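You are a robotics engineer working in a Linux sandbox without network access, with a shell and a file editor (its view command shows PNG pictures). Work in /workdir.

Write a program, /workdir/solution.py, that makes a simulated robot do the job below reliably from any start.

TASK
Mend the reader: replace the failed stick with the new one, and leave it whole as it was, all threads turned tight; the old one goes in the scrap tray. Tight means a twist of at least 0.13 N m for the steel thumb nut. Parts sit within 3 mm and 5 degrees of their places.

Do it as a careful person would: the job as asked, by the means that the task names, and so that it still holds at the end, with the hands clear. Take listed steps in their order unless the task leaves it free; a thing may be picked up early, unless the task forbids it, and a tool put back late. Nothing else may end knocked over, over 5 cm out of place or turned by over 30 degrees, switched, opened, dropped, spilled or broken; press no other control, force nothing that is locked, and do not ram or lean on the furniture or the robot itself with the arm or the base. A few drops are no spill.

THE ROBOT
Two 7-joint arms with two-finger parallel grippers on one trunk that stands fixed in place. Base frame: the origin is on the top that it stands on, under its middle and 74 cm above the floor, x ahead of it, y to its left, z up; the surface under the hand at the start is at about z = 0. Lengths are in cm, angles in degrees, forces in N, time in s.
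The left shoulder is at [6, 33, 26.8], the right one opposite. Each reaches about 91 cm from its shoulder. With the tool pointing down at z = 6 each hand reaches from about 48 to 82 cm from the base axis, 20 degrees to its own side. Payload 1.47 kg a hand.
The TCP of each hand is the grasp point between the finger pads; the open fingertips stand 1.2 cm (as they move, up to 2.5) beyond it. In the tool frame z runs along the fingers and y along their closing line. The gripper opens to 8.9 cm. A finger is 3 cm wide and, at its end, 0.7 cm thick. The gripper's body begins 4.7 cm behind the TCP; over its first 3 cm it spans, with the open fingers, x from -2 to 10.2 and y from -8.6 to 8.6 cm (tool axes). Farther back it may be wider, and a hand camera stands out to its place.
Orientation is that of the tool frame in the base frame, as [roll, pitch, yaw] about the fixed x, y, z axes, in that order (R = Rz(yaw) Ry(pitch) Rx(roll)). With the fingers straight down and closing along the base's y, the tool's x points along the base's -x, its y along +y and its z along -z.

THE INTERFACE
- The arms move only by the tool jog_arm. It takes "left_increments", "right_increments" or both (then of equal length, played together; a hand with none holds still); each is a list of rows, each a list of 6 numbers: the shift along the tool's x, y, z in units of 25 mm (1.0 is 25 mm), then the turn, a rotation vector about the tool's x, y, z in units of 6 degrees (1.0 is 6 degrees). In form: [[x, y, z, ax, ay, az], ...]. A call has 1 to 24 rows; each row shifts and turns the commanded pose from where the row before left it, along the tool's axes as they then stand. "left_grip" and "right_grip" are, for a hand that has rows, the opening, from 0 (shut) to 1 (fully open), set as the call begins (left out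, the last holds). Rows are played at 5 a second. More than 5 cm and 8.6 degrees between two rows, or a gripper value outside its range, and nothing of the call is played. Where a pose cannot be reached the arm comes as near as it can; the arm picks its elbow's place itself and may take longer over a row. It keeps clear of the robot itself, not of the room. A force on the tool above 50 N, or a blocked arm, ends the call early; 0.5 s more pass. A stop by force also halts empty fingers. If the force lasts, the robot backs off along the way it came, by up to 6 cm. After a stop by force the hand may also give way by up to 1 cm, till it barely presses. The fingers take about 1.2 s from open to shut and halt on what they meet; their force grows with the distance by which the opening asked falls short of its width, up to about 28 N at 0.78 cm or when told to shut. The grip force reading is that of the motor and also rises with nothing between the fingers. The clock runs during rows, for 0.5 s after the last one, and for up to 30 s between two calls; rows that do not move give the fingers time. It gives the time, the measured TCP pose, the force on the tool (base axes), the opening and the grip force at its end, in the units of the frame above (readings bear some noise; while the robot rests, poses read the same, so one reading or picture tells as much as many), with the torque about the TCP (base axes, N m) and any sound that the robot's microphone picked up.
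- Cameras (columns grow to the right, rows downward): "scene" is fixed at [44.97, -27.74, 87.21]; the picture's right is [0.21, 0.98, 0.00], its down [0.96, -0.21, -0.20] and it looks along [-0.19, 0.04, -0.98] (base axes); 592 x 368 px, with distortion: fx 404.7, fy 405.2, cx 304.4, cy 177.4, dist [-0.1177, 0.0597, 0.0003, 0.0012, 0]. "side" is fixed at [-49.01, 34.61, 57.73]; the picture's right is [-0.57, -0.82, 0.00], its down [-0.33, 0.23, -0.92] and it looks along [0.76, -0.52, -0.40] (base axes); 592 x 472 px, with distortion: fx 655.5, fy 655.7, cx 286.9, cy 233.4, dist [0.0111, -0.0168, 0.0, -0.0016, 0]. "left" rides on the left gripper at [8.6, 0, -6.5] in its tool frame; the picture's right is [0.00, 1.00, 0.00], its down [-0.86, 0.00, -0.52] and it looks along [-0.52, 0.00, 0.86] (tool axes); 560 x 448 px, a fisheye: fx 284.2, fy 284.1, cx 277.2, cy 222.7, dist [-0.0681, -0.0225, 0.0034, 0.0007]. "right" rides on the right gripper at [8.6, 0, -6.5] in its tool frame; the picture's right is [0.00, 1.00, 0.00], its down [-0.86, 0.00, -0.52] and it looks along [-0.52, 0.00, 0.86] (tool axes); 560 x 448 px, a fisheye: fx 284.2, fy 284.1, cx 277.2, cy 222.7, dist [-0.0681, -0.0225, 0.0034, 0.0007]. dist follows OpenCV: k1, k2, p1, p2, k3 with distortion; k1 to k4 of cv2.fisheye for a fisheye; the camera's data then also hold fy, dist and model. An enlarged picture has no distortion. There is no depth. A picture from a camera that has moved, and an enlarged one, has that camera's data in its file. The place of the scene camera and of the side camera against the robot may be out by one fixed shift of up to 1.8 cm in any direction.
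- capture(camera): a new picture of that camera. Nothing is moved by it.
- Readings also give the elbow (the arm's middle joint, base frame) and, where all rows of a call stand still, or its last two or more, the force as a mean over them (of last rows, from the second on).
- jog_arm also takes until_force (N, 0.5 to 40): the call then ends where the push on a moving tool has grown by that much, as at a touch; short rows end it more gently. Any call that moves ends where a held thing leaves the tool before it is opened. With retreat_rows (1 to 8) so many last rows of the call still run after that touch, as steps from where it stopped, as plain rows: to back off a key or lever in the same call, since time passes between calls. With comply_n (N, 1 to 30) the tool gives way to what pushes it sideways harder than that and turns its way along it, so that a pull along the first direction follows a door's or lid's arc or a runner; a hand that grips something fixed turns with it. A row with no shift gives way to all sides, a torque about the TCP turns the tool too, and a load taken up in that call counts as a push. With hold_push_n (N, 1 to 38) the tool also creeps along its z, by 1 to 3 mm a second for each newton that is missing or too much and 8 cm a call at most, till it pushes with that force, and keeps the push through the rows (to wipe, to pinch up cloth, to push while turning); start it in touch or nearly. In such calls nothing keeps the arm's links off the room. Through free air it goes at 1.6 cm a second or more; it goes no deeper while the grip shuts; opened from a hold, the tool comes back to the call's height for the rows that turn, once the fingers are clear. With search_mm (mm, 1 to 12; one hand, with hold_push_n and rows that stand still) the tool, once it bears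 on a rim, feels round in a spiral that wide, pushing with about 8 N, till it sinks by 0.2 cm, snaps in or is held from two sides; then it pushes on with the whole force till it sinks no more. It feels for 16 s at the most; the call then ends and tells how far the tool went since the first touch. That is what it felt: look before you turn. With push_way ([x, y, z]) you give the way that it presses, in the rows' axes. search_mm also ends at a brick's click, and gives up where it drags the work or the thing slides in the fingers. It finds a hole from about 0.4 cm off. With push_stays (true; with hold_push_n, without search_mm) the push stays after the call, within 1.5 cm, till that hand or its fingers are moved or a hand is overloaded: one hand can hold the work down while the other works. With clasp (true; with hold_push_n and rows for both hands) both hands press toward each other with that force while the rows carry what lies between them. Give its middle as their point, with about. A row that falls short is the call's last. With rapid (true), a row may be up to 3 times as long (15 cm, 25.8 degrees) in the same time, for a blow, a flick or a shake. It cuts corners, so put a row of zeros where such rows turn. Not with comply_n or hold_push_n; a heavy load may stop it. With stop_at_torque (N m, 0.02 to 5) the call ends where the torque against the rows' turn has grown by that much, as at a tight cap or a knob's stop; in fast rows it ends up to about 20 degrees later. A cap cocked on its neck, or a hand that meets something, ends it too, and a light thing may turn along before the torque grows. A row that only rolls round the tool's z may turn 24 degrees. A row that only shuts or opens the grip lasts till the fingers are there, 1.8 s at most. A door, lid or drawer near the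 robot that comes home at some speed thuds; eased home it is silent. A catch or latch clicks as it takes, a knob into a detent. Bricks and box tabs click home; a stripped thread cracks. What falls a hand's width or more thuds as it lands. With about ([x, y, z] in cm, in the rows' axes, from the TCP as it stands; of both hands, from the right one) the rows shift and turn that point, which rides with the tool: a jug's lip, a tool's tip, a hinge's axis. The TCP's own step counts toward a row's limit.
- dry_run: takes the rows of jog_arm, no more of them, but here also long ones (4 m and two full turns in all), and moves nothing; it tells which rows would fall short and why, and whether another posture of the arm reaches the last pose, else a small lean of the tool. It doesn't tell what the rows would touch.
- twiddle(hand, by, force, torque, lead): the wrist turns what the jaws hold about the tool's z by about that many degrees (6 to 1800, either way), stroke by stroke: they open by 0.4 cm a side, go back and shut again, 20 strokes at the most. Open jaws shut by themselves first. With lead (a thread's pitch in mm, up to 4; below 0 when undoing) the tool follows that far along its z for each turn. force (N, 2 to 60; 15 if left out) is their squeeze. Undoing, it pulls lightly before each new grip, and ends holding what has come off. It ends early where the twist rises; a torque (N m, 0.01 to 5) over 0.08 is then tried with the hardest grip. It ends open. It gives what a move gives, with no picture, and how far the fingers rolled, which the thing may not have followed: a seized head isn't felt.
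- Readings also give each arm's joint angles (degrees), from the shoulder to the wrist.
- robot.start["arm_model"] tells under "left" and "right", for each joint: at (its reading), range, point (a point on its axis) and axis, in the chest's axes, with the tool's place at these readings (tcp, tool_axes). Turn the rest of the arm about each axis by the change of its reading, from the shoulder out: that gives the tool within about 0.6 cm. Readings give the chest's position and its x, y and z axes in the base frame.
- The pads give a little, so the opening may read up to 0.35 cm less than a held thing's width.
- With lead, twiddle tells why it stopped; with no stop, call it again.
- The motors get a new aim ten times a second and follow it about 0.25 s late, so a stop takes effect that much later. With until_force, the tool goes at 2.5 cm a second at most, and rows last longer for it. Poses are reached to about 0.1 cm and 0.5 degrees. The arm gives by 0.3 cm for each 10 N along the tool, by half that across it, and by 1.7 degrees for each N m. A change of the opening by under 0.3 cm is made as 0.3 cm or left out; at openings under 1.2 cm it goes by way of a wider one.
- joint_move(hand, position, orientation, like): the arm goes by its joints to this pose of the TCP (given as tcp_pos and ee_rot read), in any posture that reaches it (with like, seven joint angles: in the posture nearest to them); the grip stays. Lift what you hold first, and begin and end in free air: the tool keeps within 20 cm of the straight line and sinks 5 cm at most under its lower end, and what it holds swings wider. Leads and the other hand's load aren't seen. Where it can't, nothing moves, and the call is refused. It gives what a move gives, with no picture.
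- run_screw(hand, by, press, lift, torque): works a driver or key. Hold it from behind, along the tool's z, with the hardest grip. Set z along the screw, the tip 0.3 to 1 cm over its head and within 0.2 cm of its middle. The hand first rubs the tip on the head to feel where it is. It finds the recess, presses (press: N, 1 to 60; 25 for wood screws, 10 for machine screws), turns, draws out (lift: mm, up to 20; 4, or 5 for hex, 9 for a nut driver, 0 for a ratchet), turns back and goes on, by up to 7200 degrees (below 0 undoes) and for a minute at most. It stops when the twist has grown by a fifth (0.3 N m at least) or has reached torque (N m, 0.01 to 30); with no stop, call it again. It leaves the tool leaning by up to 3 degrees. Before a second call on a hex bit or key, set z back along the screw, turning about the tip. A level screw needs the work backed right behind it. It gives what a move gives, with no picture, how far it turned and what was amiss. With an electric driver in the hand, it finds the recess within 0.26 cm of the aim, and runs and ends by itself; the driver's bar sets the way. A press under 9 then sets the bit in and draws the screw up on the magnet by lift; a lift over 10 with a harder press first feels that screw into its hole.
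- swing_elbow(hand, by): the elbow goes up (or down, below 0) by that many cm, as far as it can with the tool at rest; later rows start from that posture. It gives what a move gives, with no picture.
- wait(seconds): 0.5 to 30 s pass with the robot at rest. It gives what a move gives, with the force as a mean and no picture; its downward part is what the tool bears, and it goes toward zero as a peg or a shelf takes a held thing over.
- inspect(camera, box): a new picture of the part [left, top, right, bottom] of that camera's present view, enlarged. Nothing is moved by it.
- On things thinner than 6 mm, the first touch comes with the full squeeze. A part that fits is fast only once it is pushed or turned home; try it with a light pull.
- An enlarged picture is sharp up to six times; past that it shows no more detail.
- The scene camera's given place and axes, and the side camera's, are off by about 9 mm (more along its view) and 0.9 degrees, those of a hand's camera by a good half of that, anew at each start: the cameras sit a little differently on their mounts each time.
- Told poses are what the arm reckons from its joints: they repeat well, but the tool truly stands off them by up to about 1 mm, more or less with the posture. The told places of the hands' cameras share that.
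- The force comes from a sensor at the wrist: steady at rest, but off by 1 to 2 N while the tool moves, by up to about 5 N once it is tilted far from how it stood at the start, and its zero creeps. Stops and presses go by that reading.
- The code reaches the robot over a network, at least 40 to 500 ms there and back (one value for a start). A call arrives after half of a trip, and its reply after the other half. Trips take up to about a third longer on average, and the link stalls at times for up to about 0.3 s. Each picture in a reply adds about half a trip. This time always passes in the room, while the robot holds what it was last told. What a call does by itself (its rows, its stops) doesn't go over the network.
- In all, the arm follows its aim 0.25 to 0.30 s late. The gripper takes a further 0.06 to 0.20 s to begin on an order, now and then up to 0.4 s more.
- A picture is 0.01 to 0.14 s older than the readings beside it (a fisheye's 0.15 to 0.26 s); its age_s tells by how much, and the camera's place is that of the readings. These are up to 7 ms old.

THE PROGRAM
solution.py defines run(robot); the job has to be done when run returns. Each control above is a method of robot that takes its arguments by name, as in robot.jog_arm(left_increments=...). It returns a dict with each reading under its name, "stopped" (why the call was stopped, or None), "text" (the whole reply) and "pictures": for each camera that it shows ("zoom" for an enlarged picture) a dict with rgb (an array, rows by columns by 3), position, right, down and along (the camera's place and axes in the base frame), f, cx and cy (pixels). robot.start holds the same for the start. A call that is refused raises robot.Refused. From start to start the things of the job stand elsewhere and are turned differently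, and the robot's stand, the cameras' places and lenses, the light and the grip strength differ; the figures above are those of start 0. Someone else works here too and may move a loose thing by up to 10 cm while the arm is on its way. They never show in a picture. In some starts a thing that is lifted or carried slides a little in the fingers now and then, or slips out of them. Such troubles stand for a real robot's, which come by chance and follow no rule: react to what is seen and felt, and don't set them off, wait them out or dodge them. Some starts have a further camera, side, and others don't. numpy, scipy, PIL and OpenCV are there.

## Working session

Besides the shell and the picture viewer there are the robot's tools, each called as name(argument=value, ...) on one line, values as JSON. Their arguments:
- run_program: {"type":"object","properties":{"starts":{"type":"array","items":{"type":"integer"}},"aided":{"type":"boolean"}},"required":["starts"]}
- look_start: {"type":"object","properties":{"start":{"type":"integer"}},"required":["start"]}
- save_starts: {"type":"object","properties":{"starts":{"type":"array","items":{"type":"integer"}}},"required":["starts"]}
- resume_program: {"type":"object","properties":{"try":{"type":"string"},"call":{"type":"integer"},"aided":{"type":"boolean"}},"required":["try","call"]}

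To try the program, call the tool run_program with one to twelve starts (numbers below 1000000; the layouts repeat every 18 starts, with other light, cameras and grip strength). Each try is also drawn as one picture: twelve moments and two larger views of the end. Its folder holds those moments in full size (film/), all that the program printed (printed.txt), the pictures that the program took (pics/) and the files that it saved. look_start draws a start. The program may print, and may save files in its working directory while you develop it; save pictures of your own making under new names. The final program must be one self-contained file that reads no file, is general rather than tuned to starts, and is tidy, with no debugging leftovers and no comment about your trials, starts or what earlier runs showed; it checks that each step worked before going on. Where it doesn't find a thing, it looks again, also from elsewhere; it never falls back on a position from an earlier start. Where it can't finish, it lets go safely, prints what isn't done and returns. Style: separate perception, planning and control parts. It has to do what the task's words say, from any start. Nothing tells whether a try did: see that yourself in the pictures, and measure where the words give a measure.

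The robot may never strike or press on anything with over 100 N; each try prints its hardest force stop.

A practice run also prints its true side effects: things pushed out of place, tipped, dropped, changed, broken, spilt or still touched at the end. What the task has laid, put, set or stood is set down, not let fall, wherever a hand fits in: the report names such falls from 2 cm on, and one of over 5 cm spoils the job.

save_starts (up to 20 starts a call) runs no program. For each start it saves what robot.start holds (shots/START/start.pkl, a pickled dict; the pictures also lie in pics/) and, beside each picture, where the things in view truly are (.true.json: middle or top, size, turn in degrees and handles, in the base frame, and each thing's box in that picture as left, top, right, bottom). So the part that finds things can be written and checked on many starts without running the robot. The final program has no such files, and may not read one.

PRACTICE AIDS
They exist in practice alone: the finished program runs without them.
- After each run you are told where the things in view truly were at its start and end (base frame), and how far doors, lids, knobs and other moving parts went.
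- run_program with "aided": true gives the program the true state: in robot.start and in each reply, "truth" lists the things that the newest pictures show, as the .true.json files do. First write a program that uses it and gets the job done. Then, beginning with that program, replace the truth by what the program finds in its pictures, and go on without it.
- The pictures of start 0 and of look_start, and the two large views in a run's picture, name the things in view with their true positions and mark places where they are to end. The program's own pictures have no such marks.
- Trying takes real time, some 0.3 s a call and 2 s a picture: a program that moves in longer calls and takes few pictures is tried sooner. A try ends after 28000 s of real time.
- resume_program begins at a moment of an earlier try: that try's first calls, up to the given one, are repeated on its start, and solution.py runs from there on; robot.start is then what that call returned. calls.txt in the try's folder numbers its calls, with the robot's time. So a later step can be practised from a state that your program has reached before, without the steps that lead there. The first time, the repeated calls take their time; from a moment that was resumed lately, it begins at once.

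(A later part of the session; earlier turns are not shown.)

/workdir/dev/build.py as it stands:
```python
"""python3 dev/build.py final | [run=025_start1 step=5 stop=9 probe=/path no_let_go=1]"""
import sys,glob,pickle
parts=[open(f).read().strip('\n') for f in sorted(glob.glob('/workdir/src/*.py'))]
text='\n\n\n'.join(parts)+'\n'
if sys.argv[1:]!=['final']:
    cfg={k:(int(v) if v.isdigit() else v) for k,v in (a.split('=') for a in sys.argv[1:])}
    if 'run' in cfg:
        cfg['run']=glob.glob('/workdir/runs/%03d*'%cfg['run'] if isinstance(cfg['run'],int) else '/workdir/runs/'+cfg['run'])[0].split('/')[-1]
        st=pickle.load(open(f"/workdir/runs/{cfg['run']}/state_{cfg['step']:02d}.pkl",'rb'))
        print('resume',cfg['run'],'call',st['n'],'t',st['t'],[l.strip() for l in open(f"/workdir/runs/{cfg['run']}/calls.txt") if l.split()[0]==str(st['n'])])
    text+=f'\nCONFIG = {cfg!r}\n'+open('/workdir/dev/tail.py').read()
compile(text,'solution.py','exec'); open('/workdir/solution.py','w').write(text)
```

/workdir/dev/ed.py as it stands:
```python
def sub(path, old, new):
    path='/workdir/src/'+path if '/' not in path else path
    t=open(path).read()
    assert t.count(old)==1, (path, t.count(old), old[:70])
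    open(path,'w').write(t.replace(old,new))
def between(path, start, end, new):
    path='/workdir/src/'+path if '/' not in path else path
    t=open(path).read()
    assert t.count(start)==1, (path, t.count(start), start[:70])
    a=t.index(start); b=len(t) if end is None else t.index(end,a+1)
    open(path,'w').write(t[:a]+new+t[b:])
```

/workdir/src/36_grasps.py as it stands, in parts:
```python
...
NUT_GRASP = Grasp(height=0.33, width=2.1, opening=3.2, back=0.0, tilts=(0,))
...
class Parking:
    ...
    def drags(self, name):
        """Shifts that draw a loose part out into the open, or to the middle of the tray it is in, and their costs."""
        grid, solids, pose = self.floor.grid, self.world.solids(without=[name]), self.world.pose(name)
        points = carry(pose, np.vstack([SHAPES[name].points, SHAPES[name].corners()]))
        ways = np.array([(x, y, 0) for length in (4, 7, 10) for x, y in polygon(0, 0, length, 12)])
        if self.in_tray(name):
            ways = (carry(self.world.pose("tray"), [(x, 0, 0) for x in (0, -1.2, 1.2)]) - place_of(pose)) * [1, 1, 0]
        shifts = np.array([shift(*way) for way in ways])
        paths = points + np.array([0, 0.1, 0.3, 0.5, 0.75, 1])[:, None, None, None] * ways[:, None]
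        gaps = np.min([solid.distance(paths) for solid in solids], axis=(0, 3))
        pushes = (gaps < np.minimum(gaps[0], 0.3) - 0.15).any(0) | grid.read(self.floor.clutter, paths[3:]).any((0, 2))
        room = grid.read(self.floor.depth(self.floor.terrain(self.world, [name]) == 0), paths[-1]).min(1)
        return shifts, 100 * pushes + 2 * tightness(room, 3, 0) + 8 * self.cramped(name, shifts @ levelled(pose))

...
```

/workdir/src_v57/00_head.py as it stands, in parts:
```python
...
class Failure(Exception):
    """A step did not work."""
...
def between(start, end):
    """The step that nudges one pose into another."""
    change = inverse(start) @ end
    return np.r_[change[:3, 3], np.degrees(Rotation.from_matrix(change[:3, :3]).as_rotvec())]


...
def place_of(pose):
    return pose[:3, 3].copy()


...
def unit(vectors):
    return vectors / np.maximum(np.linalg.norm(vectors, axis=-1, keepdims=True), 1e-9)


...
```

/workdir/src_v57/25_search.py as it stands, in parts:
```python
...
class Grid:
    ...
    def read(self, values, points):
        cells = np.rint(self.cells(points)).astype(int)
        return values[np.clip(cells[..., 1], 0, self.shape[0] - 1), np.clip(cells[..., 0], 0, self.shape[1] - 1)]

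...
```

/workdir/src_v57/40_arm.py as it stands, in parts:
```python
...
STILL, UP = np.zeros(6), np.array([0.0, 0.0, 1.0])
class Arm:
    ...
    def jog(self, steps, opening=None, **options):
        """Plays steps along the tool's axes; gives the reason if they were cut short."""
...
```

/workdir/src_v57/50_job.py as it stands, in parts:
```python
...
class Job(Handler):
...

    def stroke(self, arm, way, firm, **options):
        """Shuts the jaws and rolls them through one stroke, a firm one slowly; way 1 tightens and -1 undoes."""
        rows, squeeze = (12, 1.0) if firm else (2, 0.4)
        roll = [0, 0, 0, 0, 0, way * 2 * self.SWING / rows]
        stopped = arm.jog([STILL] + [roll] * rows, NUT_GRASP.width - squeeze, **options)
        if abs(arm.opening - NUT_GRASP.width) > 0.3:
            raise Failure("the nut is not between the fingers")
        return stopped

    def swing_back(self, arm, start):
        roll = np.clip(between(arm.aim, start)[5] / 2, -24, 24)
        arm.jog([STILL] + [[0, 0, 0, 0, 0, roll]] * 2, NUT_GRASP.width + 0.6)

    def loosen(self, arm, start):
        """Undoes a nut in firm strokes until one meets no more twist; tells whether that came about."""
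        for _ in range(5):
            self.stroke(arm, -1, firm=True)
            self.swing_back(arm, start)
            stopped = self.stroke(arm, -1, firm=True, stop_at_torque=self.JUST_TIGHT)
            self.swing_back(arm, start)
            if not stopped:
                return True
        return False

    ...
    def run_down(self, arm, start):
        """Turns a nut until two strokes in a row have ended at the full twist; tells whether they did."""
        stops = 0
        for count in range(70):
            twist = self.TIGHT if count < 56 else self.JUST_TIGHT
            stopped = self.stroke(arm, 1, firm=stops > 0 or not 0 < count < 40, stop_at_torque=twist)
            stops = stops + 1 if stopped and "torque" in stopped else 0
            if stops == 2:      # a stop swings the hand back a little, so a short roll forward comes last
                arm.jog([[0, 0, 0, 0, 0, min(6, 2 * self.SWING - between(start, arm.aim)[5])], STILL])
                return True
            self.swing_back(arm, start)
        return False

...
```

```bash
cd /workdir && cat src/46_handler.py
```

```text
class Handler(Scout):
    """Takes parts, carries them and sets them down."""

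    HOVER, LOAD_HOVER = 4.5, 3.0    # how far over its work a hand stops to look, empty and with a load
    TRIES = ((0, 0), (0, 0.1), (0, -0.1), (0.12, 0), (-0.12, 0))

    def __init__(self, robot):
        super().__init__(robot)
        self.half_turns = collections.Counter()     # how often running each part was laid down unrighted

    def goals(self, places, grasp):
        """The tool poses that put a part, held like this, in each place, and their costs."""
        tools = np.array([self.world.at(place) for place in places]) @ grasp
        drops = [0.4 if place.parent in NUTS else 0.05 if place.parent else 1.15 for place in places]
        return tools, [place.cost for place in places] + table_costs(tools, drops)

    def ways_to_hold(self, name):
        """The grasps of a part where it is: (spin of the part, grasp, cost)."""
        world = self.world
        if name in self.fallen:
            return fallen_grasps(name, world.pose(name), world.solids(without=[name]), self.planner.random)
        free_yaw = not SHAPES[name].repeat and world.root(name) != "reader"
        return [(turn(z=yaw), *grasp) for yaw in range(0, 360, 30 if free_yaw else 360) for grasp in grasps_of(name)]

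    def reach_for(self, name, places=(), swing=0.0, place_swing=0.0):
        """Brings an open hand over a part and measures it; gives the arm and the grasp.

        places: where the part may have to go next.
        """
        world = self.world
        for _ in range(5):
            options = self.ways_to_hold(name)
            hand, index, fold = self.planner.choose_pick(
                [world.pose(name) @ spin @ grasp for spin, grasp, _ in options], swing=swing,
                goals=[self.goals(places, grasp) for _, grasp, _ in options if places], goal_swing=place_swing,
                extra=np.array([cost for _, _, cost in options]))
            spin, grasp, _ = options[index]
            world.put(name, world.offset(name) @ spin, world.parent(name))
            arm, tool = self.use(hand), world.pose(name) @ grasp
            arm.grip(GRASPS[name].opening)
            focus = world.pose(name) if world.root(name) == "reader" else None
            with self.planner.folded(fold):
                arrived = self.travel(arm, raised(tool, self.HOVER), tool, swing)
            if arrived and self.locate(arm, name, focus):
                return arm, grasp
        raise Unreachable(f"no hand gets over the {name}")

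    def come_down(self, arm, tool, way=UP):
        """Brings the fingers round a part, from that side; tells whether they got there freely."""
        above = shift(*2.4 * unit(way - way @ tool[:3, 1] * tool[:3, 1])) @ tool
        if not arm.feel(above, 6, 0.5) and arm.is_at(above):
            arm.settle(above)
            arm.zero_force()
            if arm.is_at(tool, 0.12 if arm.feel(tool, 5, 0.4) else 0.25):
                return True
        arm.dead_ends.append(tool)
        return False

    def close_on(self, arm, grasp):
        """Shuts the fingers hard; tells whether they hold something of the grasp's width."""
        arm.grip(grasp.width - 1)
        return abs(arm.opening - grasp.width) < 0.25

    def attach(self, arm, name, tool):
        """Notes that the fingers shut on the part at this tool pose, which centred and squared it."""
        held = inverse(tool) @ self.world.pose(name)
        square = turn(y=np.degrees(np.arctan2(held[0, 2], held[2, 2]))) @ turn(z=0 if held[1, 1] > 0 else 180)
        self.world.put(name, shift(held[0, 3], 0, held[2, 3]) @ square, arm.name)

    def release(self, arm, place):
        name, topples = arm.load, place.parent is None and lean_of(place.offset) < 85
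        self.world.put(name, levelled(place.offset) if topples else place.offset, place.parent)
        self.fallen.pop(name, None)
        self.half_turns[name] = 0 if place.parent or topples else self.half_turns[name] + 1
        arm.grip(GRASPS[name].opening)
        arm.rise(self.HOVER)

    def lift(self, arm, name):
        """Lifts what the fingers have shut on; puts it back and tells so if the reader comes along."""
        tool, parent, offset = arm.pose, self.world.parent(name), self.world.offset(name)
        self.attach(arm, name, tool)
        arm.feel(raised(tool, 2.2), 9, 0.25)
        if arm.push[2] > -4:
            return True
        arm.feel(tool, 8, 0.3)
        self.world.put(name, offset, parent)
        return False

    def take(self, name, places, place_swing=0.0):
        """Picks a part up; gives the arm that has it."""
        catches = misses = 0
        for _ in range(4):
            arm, grasp = self.reach_for(name, places, place_swing=place_swing)
            is_down = self.come_down(arm, self.world.pose(name) @ grasp)
            gripped = is_down and self.close_on(arm, GRASPS[name])
            if gripped and self.lift(arm, name):
                return arm
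            arm.grip(GRASPS[name].opening)
            arm.rise(self.HOVER)
            catches, misses = catches + gripped, misses + (is_down and not gripped)
            if catches == 2:
                raise Failure(f"the {name} is caught")
            if misses == 2 and self.world.root(name) != "reader":
                raise Dropped(f"the fingers missed the {name}")
        raise Unreachable(f"the {name} could not be picked up")

    def beside(self, arm, tool):
        """A tool pose to one side of this one, from which the camera sees past a long load."""
        offsets = np.array(list(itertools.product((0, -5, 5), (-7, 7))))
        sides = [self.planner.cleared(arm.name, lifted(tool @ shift(*offset), tool[2, 3])) for offset in offsets]
        return sides[self.planner.choose_goal(arm.name, sides, np.abs(offsets[:, 0]) / 3)]

    def carry_to(self, arm, places, swing=0.0):
        """Carries the load over one of its places, measures both and gives that place."""
        world, name = self.world, arm.load
        for _ in range(5):
            tools, costs = self.goals(places, inverse(world.offset(name)))
            index = self.planner.choose_goal(arm.name, tools, costs, swing)
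            place, hover = places[index], raised(tools[index], self.LOAD_HOVER)
            hides_place = place.parent and SHAPES[name].radius > 6
            focus = world.at(place) if place.parent == "reader" and not hides_place else None
            arrived = self.travel(arm, self.beside(arm, hover) if hides_place else hover, tools[index], swing)
            if arrived and (place.parent is None or self.locate(arm, place.parent, focus)):
                self.check_load(arm)
                hover = raised(self.tool_for(arm, world.at(place)), self.LOAD_HOVER)
                if not hides_place or self.follow(arm, self.planner.route(arm.name, hover, hover)[0]):
                    return place
        raise Unreachable(f"the hand does not get over the place for the {name}")

    def check_load(self, arm):
        """Measures how the load sits in the fingers, in which it may have slid or swung."""
        wider = [(STILL, (0.4, 0.08, 0.3, 0, 5, 0), 1.03), (STILL, (1.2, 0, 0.8, 0, 18, 0), 1.13)]
        if SHAPES[arm.load].repeat:     # its many like edges can lead one wide search astray
            wider += [((x, 0, 0, 0, pitch, 0), (0.4, 0.08, 0.4, 0, 6, 0), 1.13)
                      for x in (-0.5, 0.5) for pitch in (-14, 0, 14)]
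        if not self.refit(arm, arm.load, (0.12, 0.06, 0.1, 0, 2, 0), *wider):
            self.shed(arm)

    def shed(self, arm):
        """Lowers a load, however it hangs in the fingers, until the bare table bears it, and lets it go."""
        name, spots = arm.load, self.parking.places(arm.load)
        places = [Place(None, spot.offset @ rest, spot.cost) for spot in spots for rest in RESTS[name]]
        tools, costs = self.goals(places, inverse(self.world.offset(name)))
        index = self.planner.choose_goal(arm.name, tools, costs)
        arm.rise(0.6 * SHAPES[name].radius)
        if not self.travel(arm, lifted(tools[index], arm.pose[2, 3]), tools[index]):
            raise Unreachable(f"the hand does not get over a place for the {name}")
        arm.feel(raised(tools[index], -0.8), 6, 0.3)
        self.release(arm, places[index])
        raise Dropped(f"the {name} had to be put down as it hung in the fingers")

    def tool_for(self, arm, pose):
        return pose @ inverse(self.world.offset(arm.load))

    def height_over(self, arm, pose):
        return self.world.pose(arm.load)[2, 3] - pose[2, 3]

    def set_down(self, arm, pose):
        """Lowers the load to this pose, or until the fingers touch just short of it; tells whether it went."""
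        droop = -carry(self.tool_for(arm, pose), finger_points(arm.opening))[:, 2].min()
        pose = raised(pose, max(droop, 0))
        tool = self.tool_for(arm, pose)
        arm.settle(raised(tool, self.height_over(arm, pose)))
        touched = arm.feel(raised(tool, 0.5), 5, 0.4) or arm.feel(raised(tool, -0.8), 3.5, 0.1)
        return touched and self.height_over(arm, pose) < 0.35 + 0.05 * SHAPES[arm.load].radius

    def thread_on(self, arm, pose, depth):
        """Starts the load on studs or in a hole that it meets so far above this pose."""
        for x, y in self.TRIES:
            tool = self.tool_for(arm, pose @ shift(x, y))
            arm.move(raised(tool, self.height_over(arm, pose)), raised(tool, depth + 0.35), pace=1.5)
            arm.settle(raised(tool, depth + 0.35))
            arm.zero_force()
            for wiggled in (False, True):
                if wiggled:
                    arm.wiggle()
                arm.feel(raised(arm.aim, depth - 0.5 - self.height_over(arm, pose)), 4.5, 0.09)
                if self.height_over(arm, pose) < depth - 0.3:
                    return True
            arm.rise(0.5)
        return False

    def slide_on(self, arm, pose, depth):
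        """Starts the load like that and lowers it all the way; tells whether it is down."""
        if not self.thread_on(arm, pose, depth):
            return False
        arm.feel(raised(arm.aim, -self.height_over(arm, pose) - 0.1), 7, 0.12)
        return self.height_over(arm, pose) < 0.18

    def put_aside(self, arm, pose):
        """Lowers the load to one of its refuges; tells whether it went."""
        if arm.load != "plug" or lean_of(pose) > 45:
            return self.set_down(arm, pose)
        self.slide_on(arm, pose, PIN_LENGTH)
        return self.height_over(arm, pose) < PIN_LENGTH - 0.3

    def refuges(self, name):
        """Where a part can wait.  The plug can't stand on its pin, so it is stood in the bore of a nut."""
        if name == "plug":
            places = [Place(nut, flat(0, 0, NUT_HEIGHT, yaw)) for nut in NUTS for yaw in range(0, 360, 45)]
        else:
            places = self.parking.places(name)
        if name not in self.fallen or name not in RIGHTINGS:
            return places
        leans = {way * lean: cost for lean, cost in RIGHTINGS[name].topples.items() for way in (-1, 1)}
        if name in NUTS and self.world.parent(name) in HANDS:   # one held upside down is put down as it is
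            leans[180] = 4
        places += [Place(None, place.offset @ aslant(name, lean), place.cost + cost)
                   for place in places[:25] for lean, cost in leans.items()]
        return places + self.halfway_places(name)

    def halfway_places(self, name):
        """Where a part that this grasp can't right is laid so that the next one, a steep one, can."""
        spots = [place.offset for place in self.parking.places(name, 40)]
        steep = shift(-1.3 - 0.6 * SHAPES[name].radius, 0, 2.6) @ pointing_down(0, -60)
        costs = self.planner.ease_of([spot @ steep for spot in spots])
        costs = (costs - costs.min()) / 2 + 4 * min(self.half_turns[name], 2)
        return [Place(None, spots[k] @ aslant(name, -lean) @ turn(z=spin), costs[k] + cost)
                for k in np.argsort(costs)[:12] for lean, cost in RIGHTINGS[name].halfway.items() for spin in (0, 180)]

    def drag(self, name):
        """Draws a loose part that no hand can take out into the open, with shut fingers on its top."""
        self.map_round(name)
        world, planner, pose = self.world, self.planner, self.world.pose(name)
        top = [*carry(pose, (0, 0, SHAPES[name].face / 2))[:2], carry(pose, SHAPES[name].corners())[:, 2].max()]
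        options = top_presses(top, (15, 30), world.solids(without=[name]))
        if not options:
            raise Failure(f"the fingers can't get at the {name} at all")
        tools, _, extra = map(np.array, zip(*options))
        shifts, costs = self.parking.drags(name)
        costs += np.min([planner.ease_of(shifts @ shift(*top[:2], 3) @ pointing_down(yaw_of(pose) + azimuth))
                         for azimuth in (0, 180)], 0)
        hand, index = planner.choose_visit(tools, goals=[(shifts @ tool, costs) for tool in tools], extra=extra)
        arm = self.use(hand)
        arm.grip(2.5)
        if self.travel(arm, raised(tools[index], self.HOVER), tools[index]) and self.locate(arm, name):
            tool = shift(*place_of(world.pose(name)) - place_of(pose)) @ tools[index]
            way = shifts[planner.choose_goal(hand, shifts @ tool, costs)]
            arm.grip(0)
            if not arm.feel(raised(tool, 0.8), 6, 0.5) and arm.feel(raised(tool, -0.5), 3, 0.1):
                arm.glide([way @ arm.aim], 0.4, hold_push_n=5, push_way=(-UP @ tool[:3, :3]).tolist())
                world.move(name, way @ world.pose(name))
            arm.rise(self.HOVER)
            arm.grip(GRASPS[name].opening)
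            if self.parking.in_tray(name):      # which may have come along
                self.locate(arm, "tray")
            self.find_fallen(name)

    def move_part(self, name, places, lower, swing=0.0):
        """One try to put a part, which a hand may have already, in one of its places."""
        arm = self.arms.get(self.world.parent(name)) or self.take(name, places, swing)
        place = self.carry_to(arm, places, swing)
        if lower(arm, self.world.at(place)):
            self.release(arm, place)
            return self.confirm(arm, name)
        arm.rise(2.5)
        if place.parent is None:
            self.floor.block(carry(place.offset, SHAPES[name].corners()))
        return False

    def transfer(self, name, places=None, lower=None, swing=0.0):
        """Puts a part in one of its places, or aside if none is given.

        A part that fell, that no hand brings there in one go or that won't go in twice is first put aside,
        and one that can't even be put aside is first shed or dragged.
        lower: brings an arm's load down to a pose and tells whether it went.
        """
        detour, stuck, misses = False, False, 0
        for _ in range(12):
            aside = places is None or detour or name in self.fallen
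            try:
                if stuck:
                    stuck = detour = False
                    if self.world.parent(name) in HANDS:
                        self.shed(self.arms[self.world.parent(name)])
                    self.drag(name)
                elif aside:
                    detour = not self.move_part(name, self.refuges(name), self.put_aside)
                    if places is None and not detour:
                        return
                elif self.move_part(name, places, lower, swing):
                    return
                else:
                    misses += 1
                    detour = misses % 2 == 0
            except Dropped as drop:
                print(f"Trouble: {drop}; looking for it.")
                self.find_fallen(name)
            except Unreachable as trouble:
                print(f"Trouble: {trouble}; trying another way.")
                detour, stuck = True, aside and self.world.parent(name) in (None, *HANDS)
        raise Failure(f"the {name} does not go into its place")

    def confirm(self, arm, name):
        """Looks whether a part that was let go stands in its place; if not, it counts as fallen."""
        world = self.world
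        place = Place(world.parent(name), world.offset(name))
        if place.parent in ("reader", "tray"):
            self.locate(arm, name, world.pose(name) if place.parent == "reader" else None)
        limits = (0.35, 4) if place.parent == "reader" else (1.0, 8)
        spans = (0.5, 0.3, 0.2, 0, 2, 0) if "stick" in name else (0.5, 0.5, 0, 0, 0, 3 * bool(SHAPES[name].repeat))
        upright = lean_of(world.pose(name)) < 45
        if not (upright and self.refit(arm, name, spans) and near(name, world.at(place), world.pose(name), *limits)):
            self.find_fallen(name)
            if not (upright and near(name, world.at(place), world.pose(name), *limits)):
                return False
            self.fallen.pop(name, None)
            world.put(name, inverse(world.at(Place(place.parent, UPRIGHT))) @ world.pose(name), place.parent)
        if place.parent and SHAPES[name].repeat < 360:      # it is centred by its bore or pin
            world.put(name, place.offset, place.parent)
        return True
```

```bash
cd /workdir && grep -n "def unit" -A 3 src/00_head.py && python3 - <<'E'
exec(open('/workdir/dev/ed.py').read())
between('50_job.py', '    def stroke(self', '    def swing_back', '''    def stroke(self, arm, way, firm, slow=False, **options):
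        """Shuts the jaws and rolls them through one stroke; way 1 tightens and -1 undoes."""
        rows = 12 if slow else 2
        roll = [0, 0, 0, 0, 0, way * 2 * self.SWING / rows]
        stopped = arm.jog([STILL] + [roll] * rows, NUT_GRASP.width - (1.0 if firm else 0.4), **options)
        if abs(arm.opening - NUT_GRASP.width) > 0.3:
            raise Failure("the nut is not between the fingers")
        return stopped

''')
sub('50_job.py', '''        """Undoes a nut in firm strokes until one meets no more twist; tells whether that came about."""
        for _ in range(5):
            self.stroke(arm, -1, firm=True)
            self.swing_back(arm, start)
            stopped = self.stroke(arm, -1, firm=True, stop_at_torque=self.JUST_TIGHT)
''', '''        """Undoes a nut in firm, brisk strokes until one meets no more twist; tells whether that came about."""
        for count in range(5):
            self.stroke(arm, -1, firm=True)
            self.swing_back(arm, start)
            stopped = self.stroke(arm, -1, firm=True, slow=count > 0, stop_at_torque=self.JUST_TIGHT)
''')
sub('50_job.py', '''            stopped = self.stroke(arm, 1, firm=stops > 0 or not 0 < count < 40, stop_at_torque=twist)
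''', '''            near_end = stops > 0 or not 0 < count < 40
            stopped = self.stroke(arm, 1, firm=near_end, slow=near_end, stop_at_torque=twist)
''')
sub('36_grasps.py', '''- place_of(pose)) * [1, 1, 0]
''', '''- place_of(pose)) * [1, 1, 0]
            ways += [0.4 * unit(way) for way in ways]       # the fingers give by so much
''')
E
sed -n 84,125p src/50_job.py; python3 dev/undefined.py; awk 'length>120' src/*.py; grep -h "r 3 \[0 0 0 0 0 47\|l 3 \[0 0 0 0 0 47" runs/05[3-6]_start*/log.txt 2>/dev/null | head -2;  for r in 055_start199 055_start200 055_start201; do dev/lg.sh $r | grep "torque=0.22" | grep STOP | cut -c1-130; done
```

```text
111:def unit(vectors):
112-    return vectors / np.maximum(np.linalg.norm(vectors, axis=-1, keepdims=True), 1e-9)
113-
114-
            arm.rise(self.HOVER)
        raise Failure(f"the fingers can't get round the {nut}")

    def stroke(self, arm, way, firm, slow=False, **options):
        """Shuts the jaws and rolls them through one stroke; way 1 tightens and -1 undoes."""
        rows = 12 if slow else 2
        roll = [0, 0, 0, 0, 0, way * 2 * self.SWING / rows]
        stopped = arm.jog([STILL] + [roll] * rows, NUT_GRASP.width - (1.0 if firm else 0.4), **options)
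        if abs(arm.opening - NUT_GRASP.width) > 0.3:
            raise Failure("the nut is not between the fingers")
        return stopped

    def swing_back(self, arm, start):
        roll = np.clip(between(arm.aim, start)[5] / 2, -24, 24)
        arm.jog([STILL] + [[0, 0, 0, 0, 0, roll]] * 2, NUT_GRASP.width + 0.6)

    def loosen(self, arm, start):
        """Undoes a nut in firm, brisk strokes until one meets no more twist; tells whether that came about."""
        for count in range(5):
            self.stroke(arm, -1, firm=True)
            self.swing_back(arm, start)
            stopped = self.stroke(arm, -1, firm=True, slow=count > 0, stop_at_torque=self.JUST_TIGHT)
            self.swing_back(arm, start)
            if not stopped:
                return True
        return False

    def unscrew(self, nut):
        arm, start = self.grab_nut(nut, -1)
        if not self.loosen(arm, start):
            raise Failure(f"the {nut} is too tight for the fingers")
        for count in range(3, 80):
            self.stroke(arm, -1, firm=False)
            if count >= 42 and count % 3 == 0 and self.light_pull(arm) < 1.6:
                arm.grip(NUT_GRASP.opening)
                arm.rise(self.HOVER)
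                self.world.put(nut, raised(self.seats[nut], THREAD_LENGTH), "reader")
                return
            self.swing_back(arm, start)
        raise Failure(f"the {nut} does not come off its thread")

    def remove_nut(self, nut):
undefined {}
attrs set()
unused []
long lines []
 694 1366.7 l 13 [0 0 0 0 0 47.] torque=0.22 grip=1.1 -> [29.11, -10.23, 5.78] [-180.0, 0.1, -139.8] F [0.0, -0.1, 0.7] T [0.05, 0
 696 1371.1 l 13 [0 0 0 0 0 47.] torque=0.22 grip=1.1 -> [29.13, -10.22, 5.82] [179.9, 0.1, -105.1] F [0.1, 0.0, 0.8] T [0.01, -0.
 818 1622.5 l 13 [0 0 0 0 0 47.] torque=0.22 grip=1.1 -> [36.32, 4.07, 5.72] [-179.7, 0.0, 44.3] F [0.4, 1.1, 0.4] T [0.03, -0.04,
 820 1626.9 l 13 [0 0 0 0 0 47.] torque=0.22 grip=1.1 -> [36.38, 4.11, 5.74] [-179.9, -0.3, 73.9] F [1.0, 0.2, 1.0] T [0.04, -0.06
 702 1304.5 r 13 [0 0 0 0 0 47.] torque=0.22 grip=1.1 -> [24.31, -7.61, 5.74] [-179.6, -0.3, 50.2] F [0.1, 0.4, 0.4] T [0.07, 0.07
 704 1307.6 r 13 [0 0 0 0 0 47.] torque=0.22 grip=1.1 -> [24.29, -7.61, 5.73] [-179.6, -0.3, 71.0] F [0.0, -0.2, 0.2] T [0.06, 0.0
 822 1524.3 r 13 [0 0 0 0 0 47.] torque=0.22 grip=1.1 -> [34.61, 4.56, 5.67] [-179.9, 0.2, 26.9] F [1.1, 0.4, -0.2] T [0.07, 0.13,
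 824 1528.7 r 13 [0 0 0 0 0 47.] torque=0.22 grip=1.1 -> [34.61, 4.57, 5.71] [-179.8, 0.2, 56.6] F [0.6, 0.2, -0.2] T [0.07, 0.11,
 711 1485.4 l 13 [0 0 0 0 0 47.] torque=0.22 grip=1.1 -> [25.39, -3.05, 5.87] [179.8, -0.4, -83.4] F [-0.5, 0.6, 0.0] T [-0.09, -0
 713 1489.9 l 13 [0 0 0 0 0 47.] torque=0.22 grip=1.1 -> [25.39, -3.03, 5.85] [179.7, -0.4, -83.5] F [-0.3, 1.0, 0.4] T [-0.09, -0
 833 1730.0 l 13 [0 0 0 0 0 47.] torque=0.22 grip=1.1 -> [26.2, 13.0, 5.79] [179.6, -0.2, -115.7] F [-0.4, 0.4, 0.0] T [-0.01, -0.
 835 1734.8 l 13 [0 0 0 0 0 47.] torque=0.22 grip=1.1 -> [26.21, 12.98, 5.77] [179.8, 0.1, -86.8] F [0.1, 0.4, -0.2] T [-0.13, -0.
```

```bash
cd /workdir && python3 - <<'E'
exec(open('/workdir/dev/ed.py').read())
sub('36_grasps.py', '''            ways += [0.4 * unit(way) for way in ways]       # the fingers give by so much
''', '''            ways += 0.4 * unit(ways)    # the fingers give by so much
''')
E
cp -r src src_v58 && python3 dev/build.py stop=99 && python3 -c "import ast;ast.parse(open('solution.py').read())" && tail -n 5 solution.py | cut -c1-200; grep -n "^_CFG" solution.py
```

```text
    pickle.dump(dict(_R.start), open('start.pkl', 'wb')); t = time.time()
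    try: _run(_R)
    except SystemExit: pass
    except Exception: log(traceback.format_exc()); _print(traceback.format_exc()[-1500:])
    _print(f'END calls {_R.n} sim {_R.t:.0f} real {time.time() - t:.0f} cpu {time.process_time():.0f}')
```

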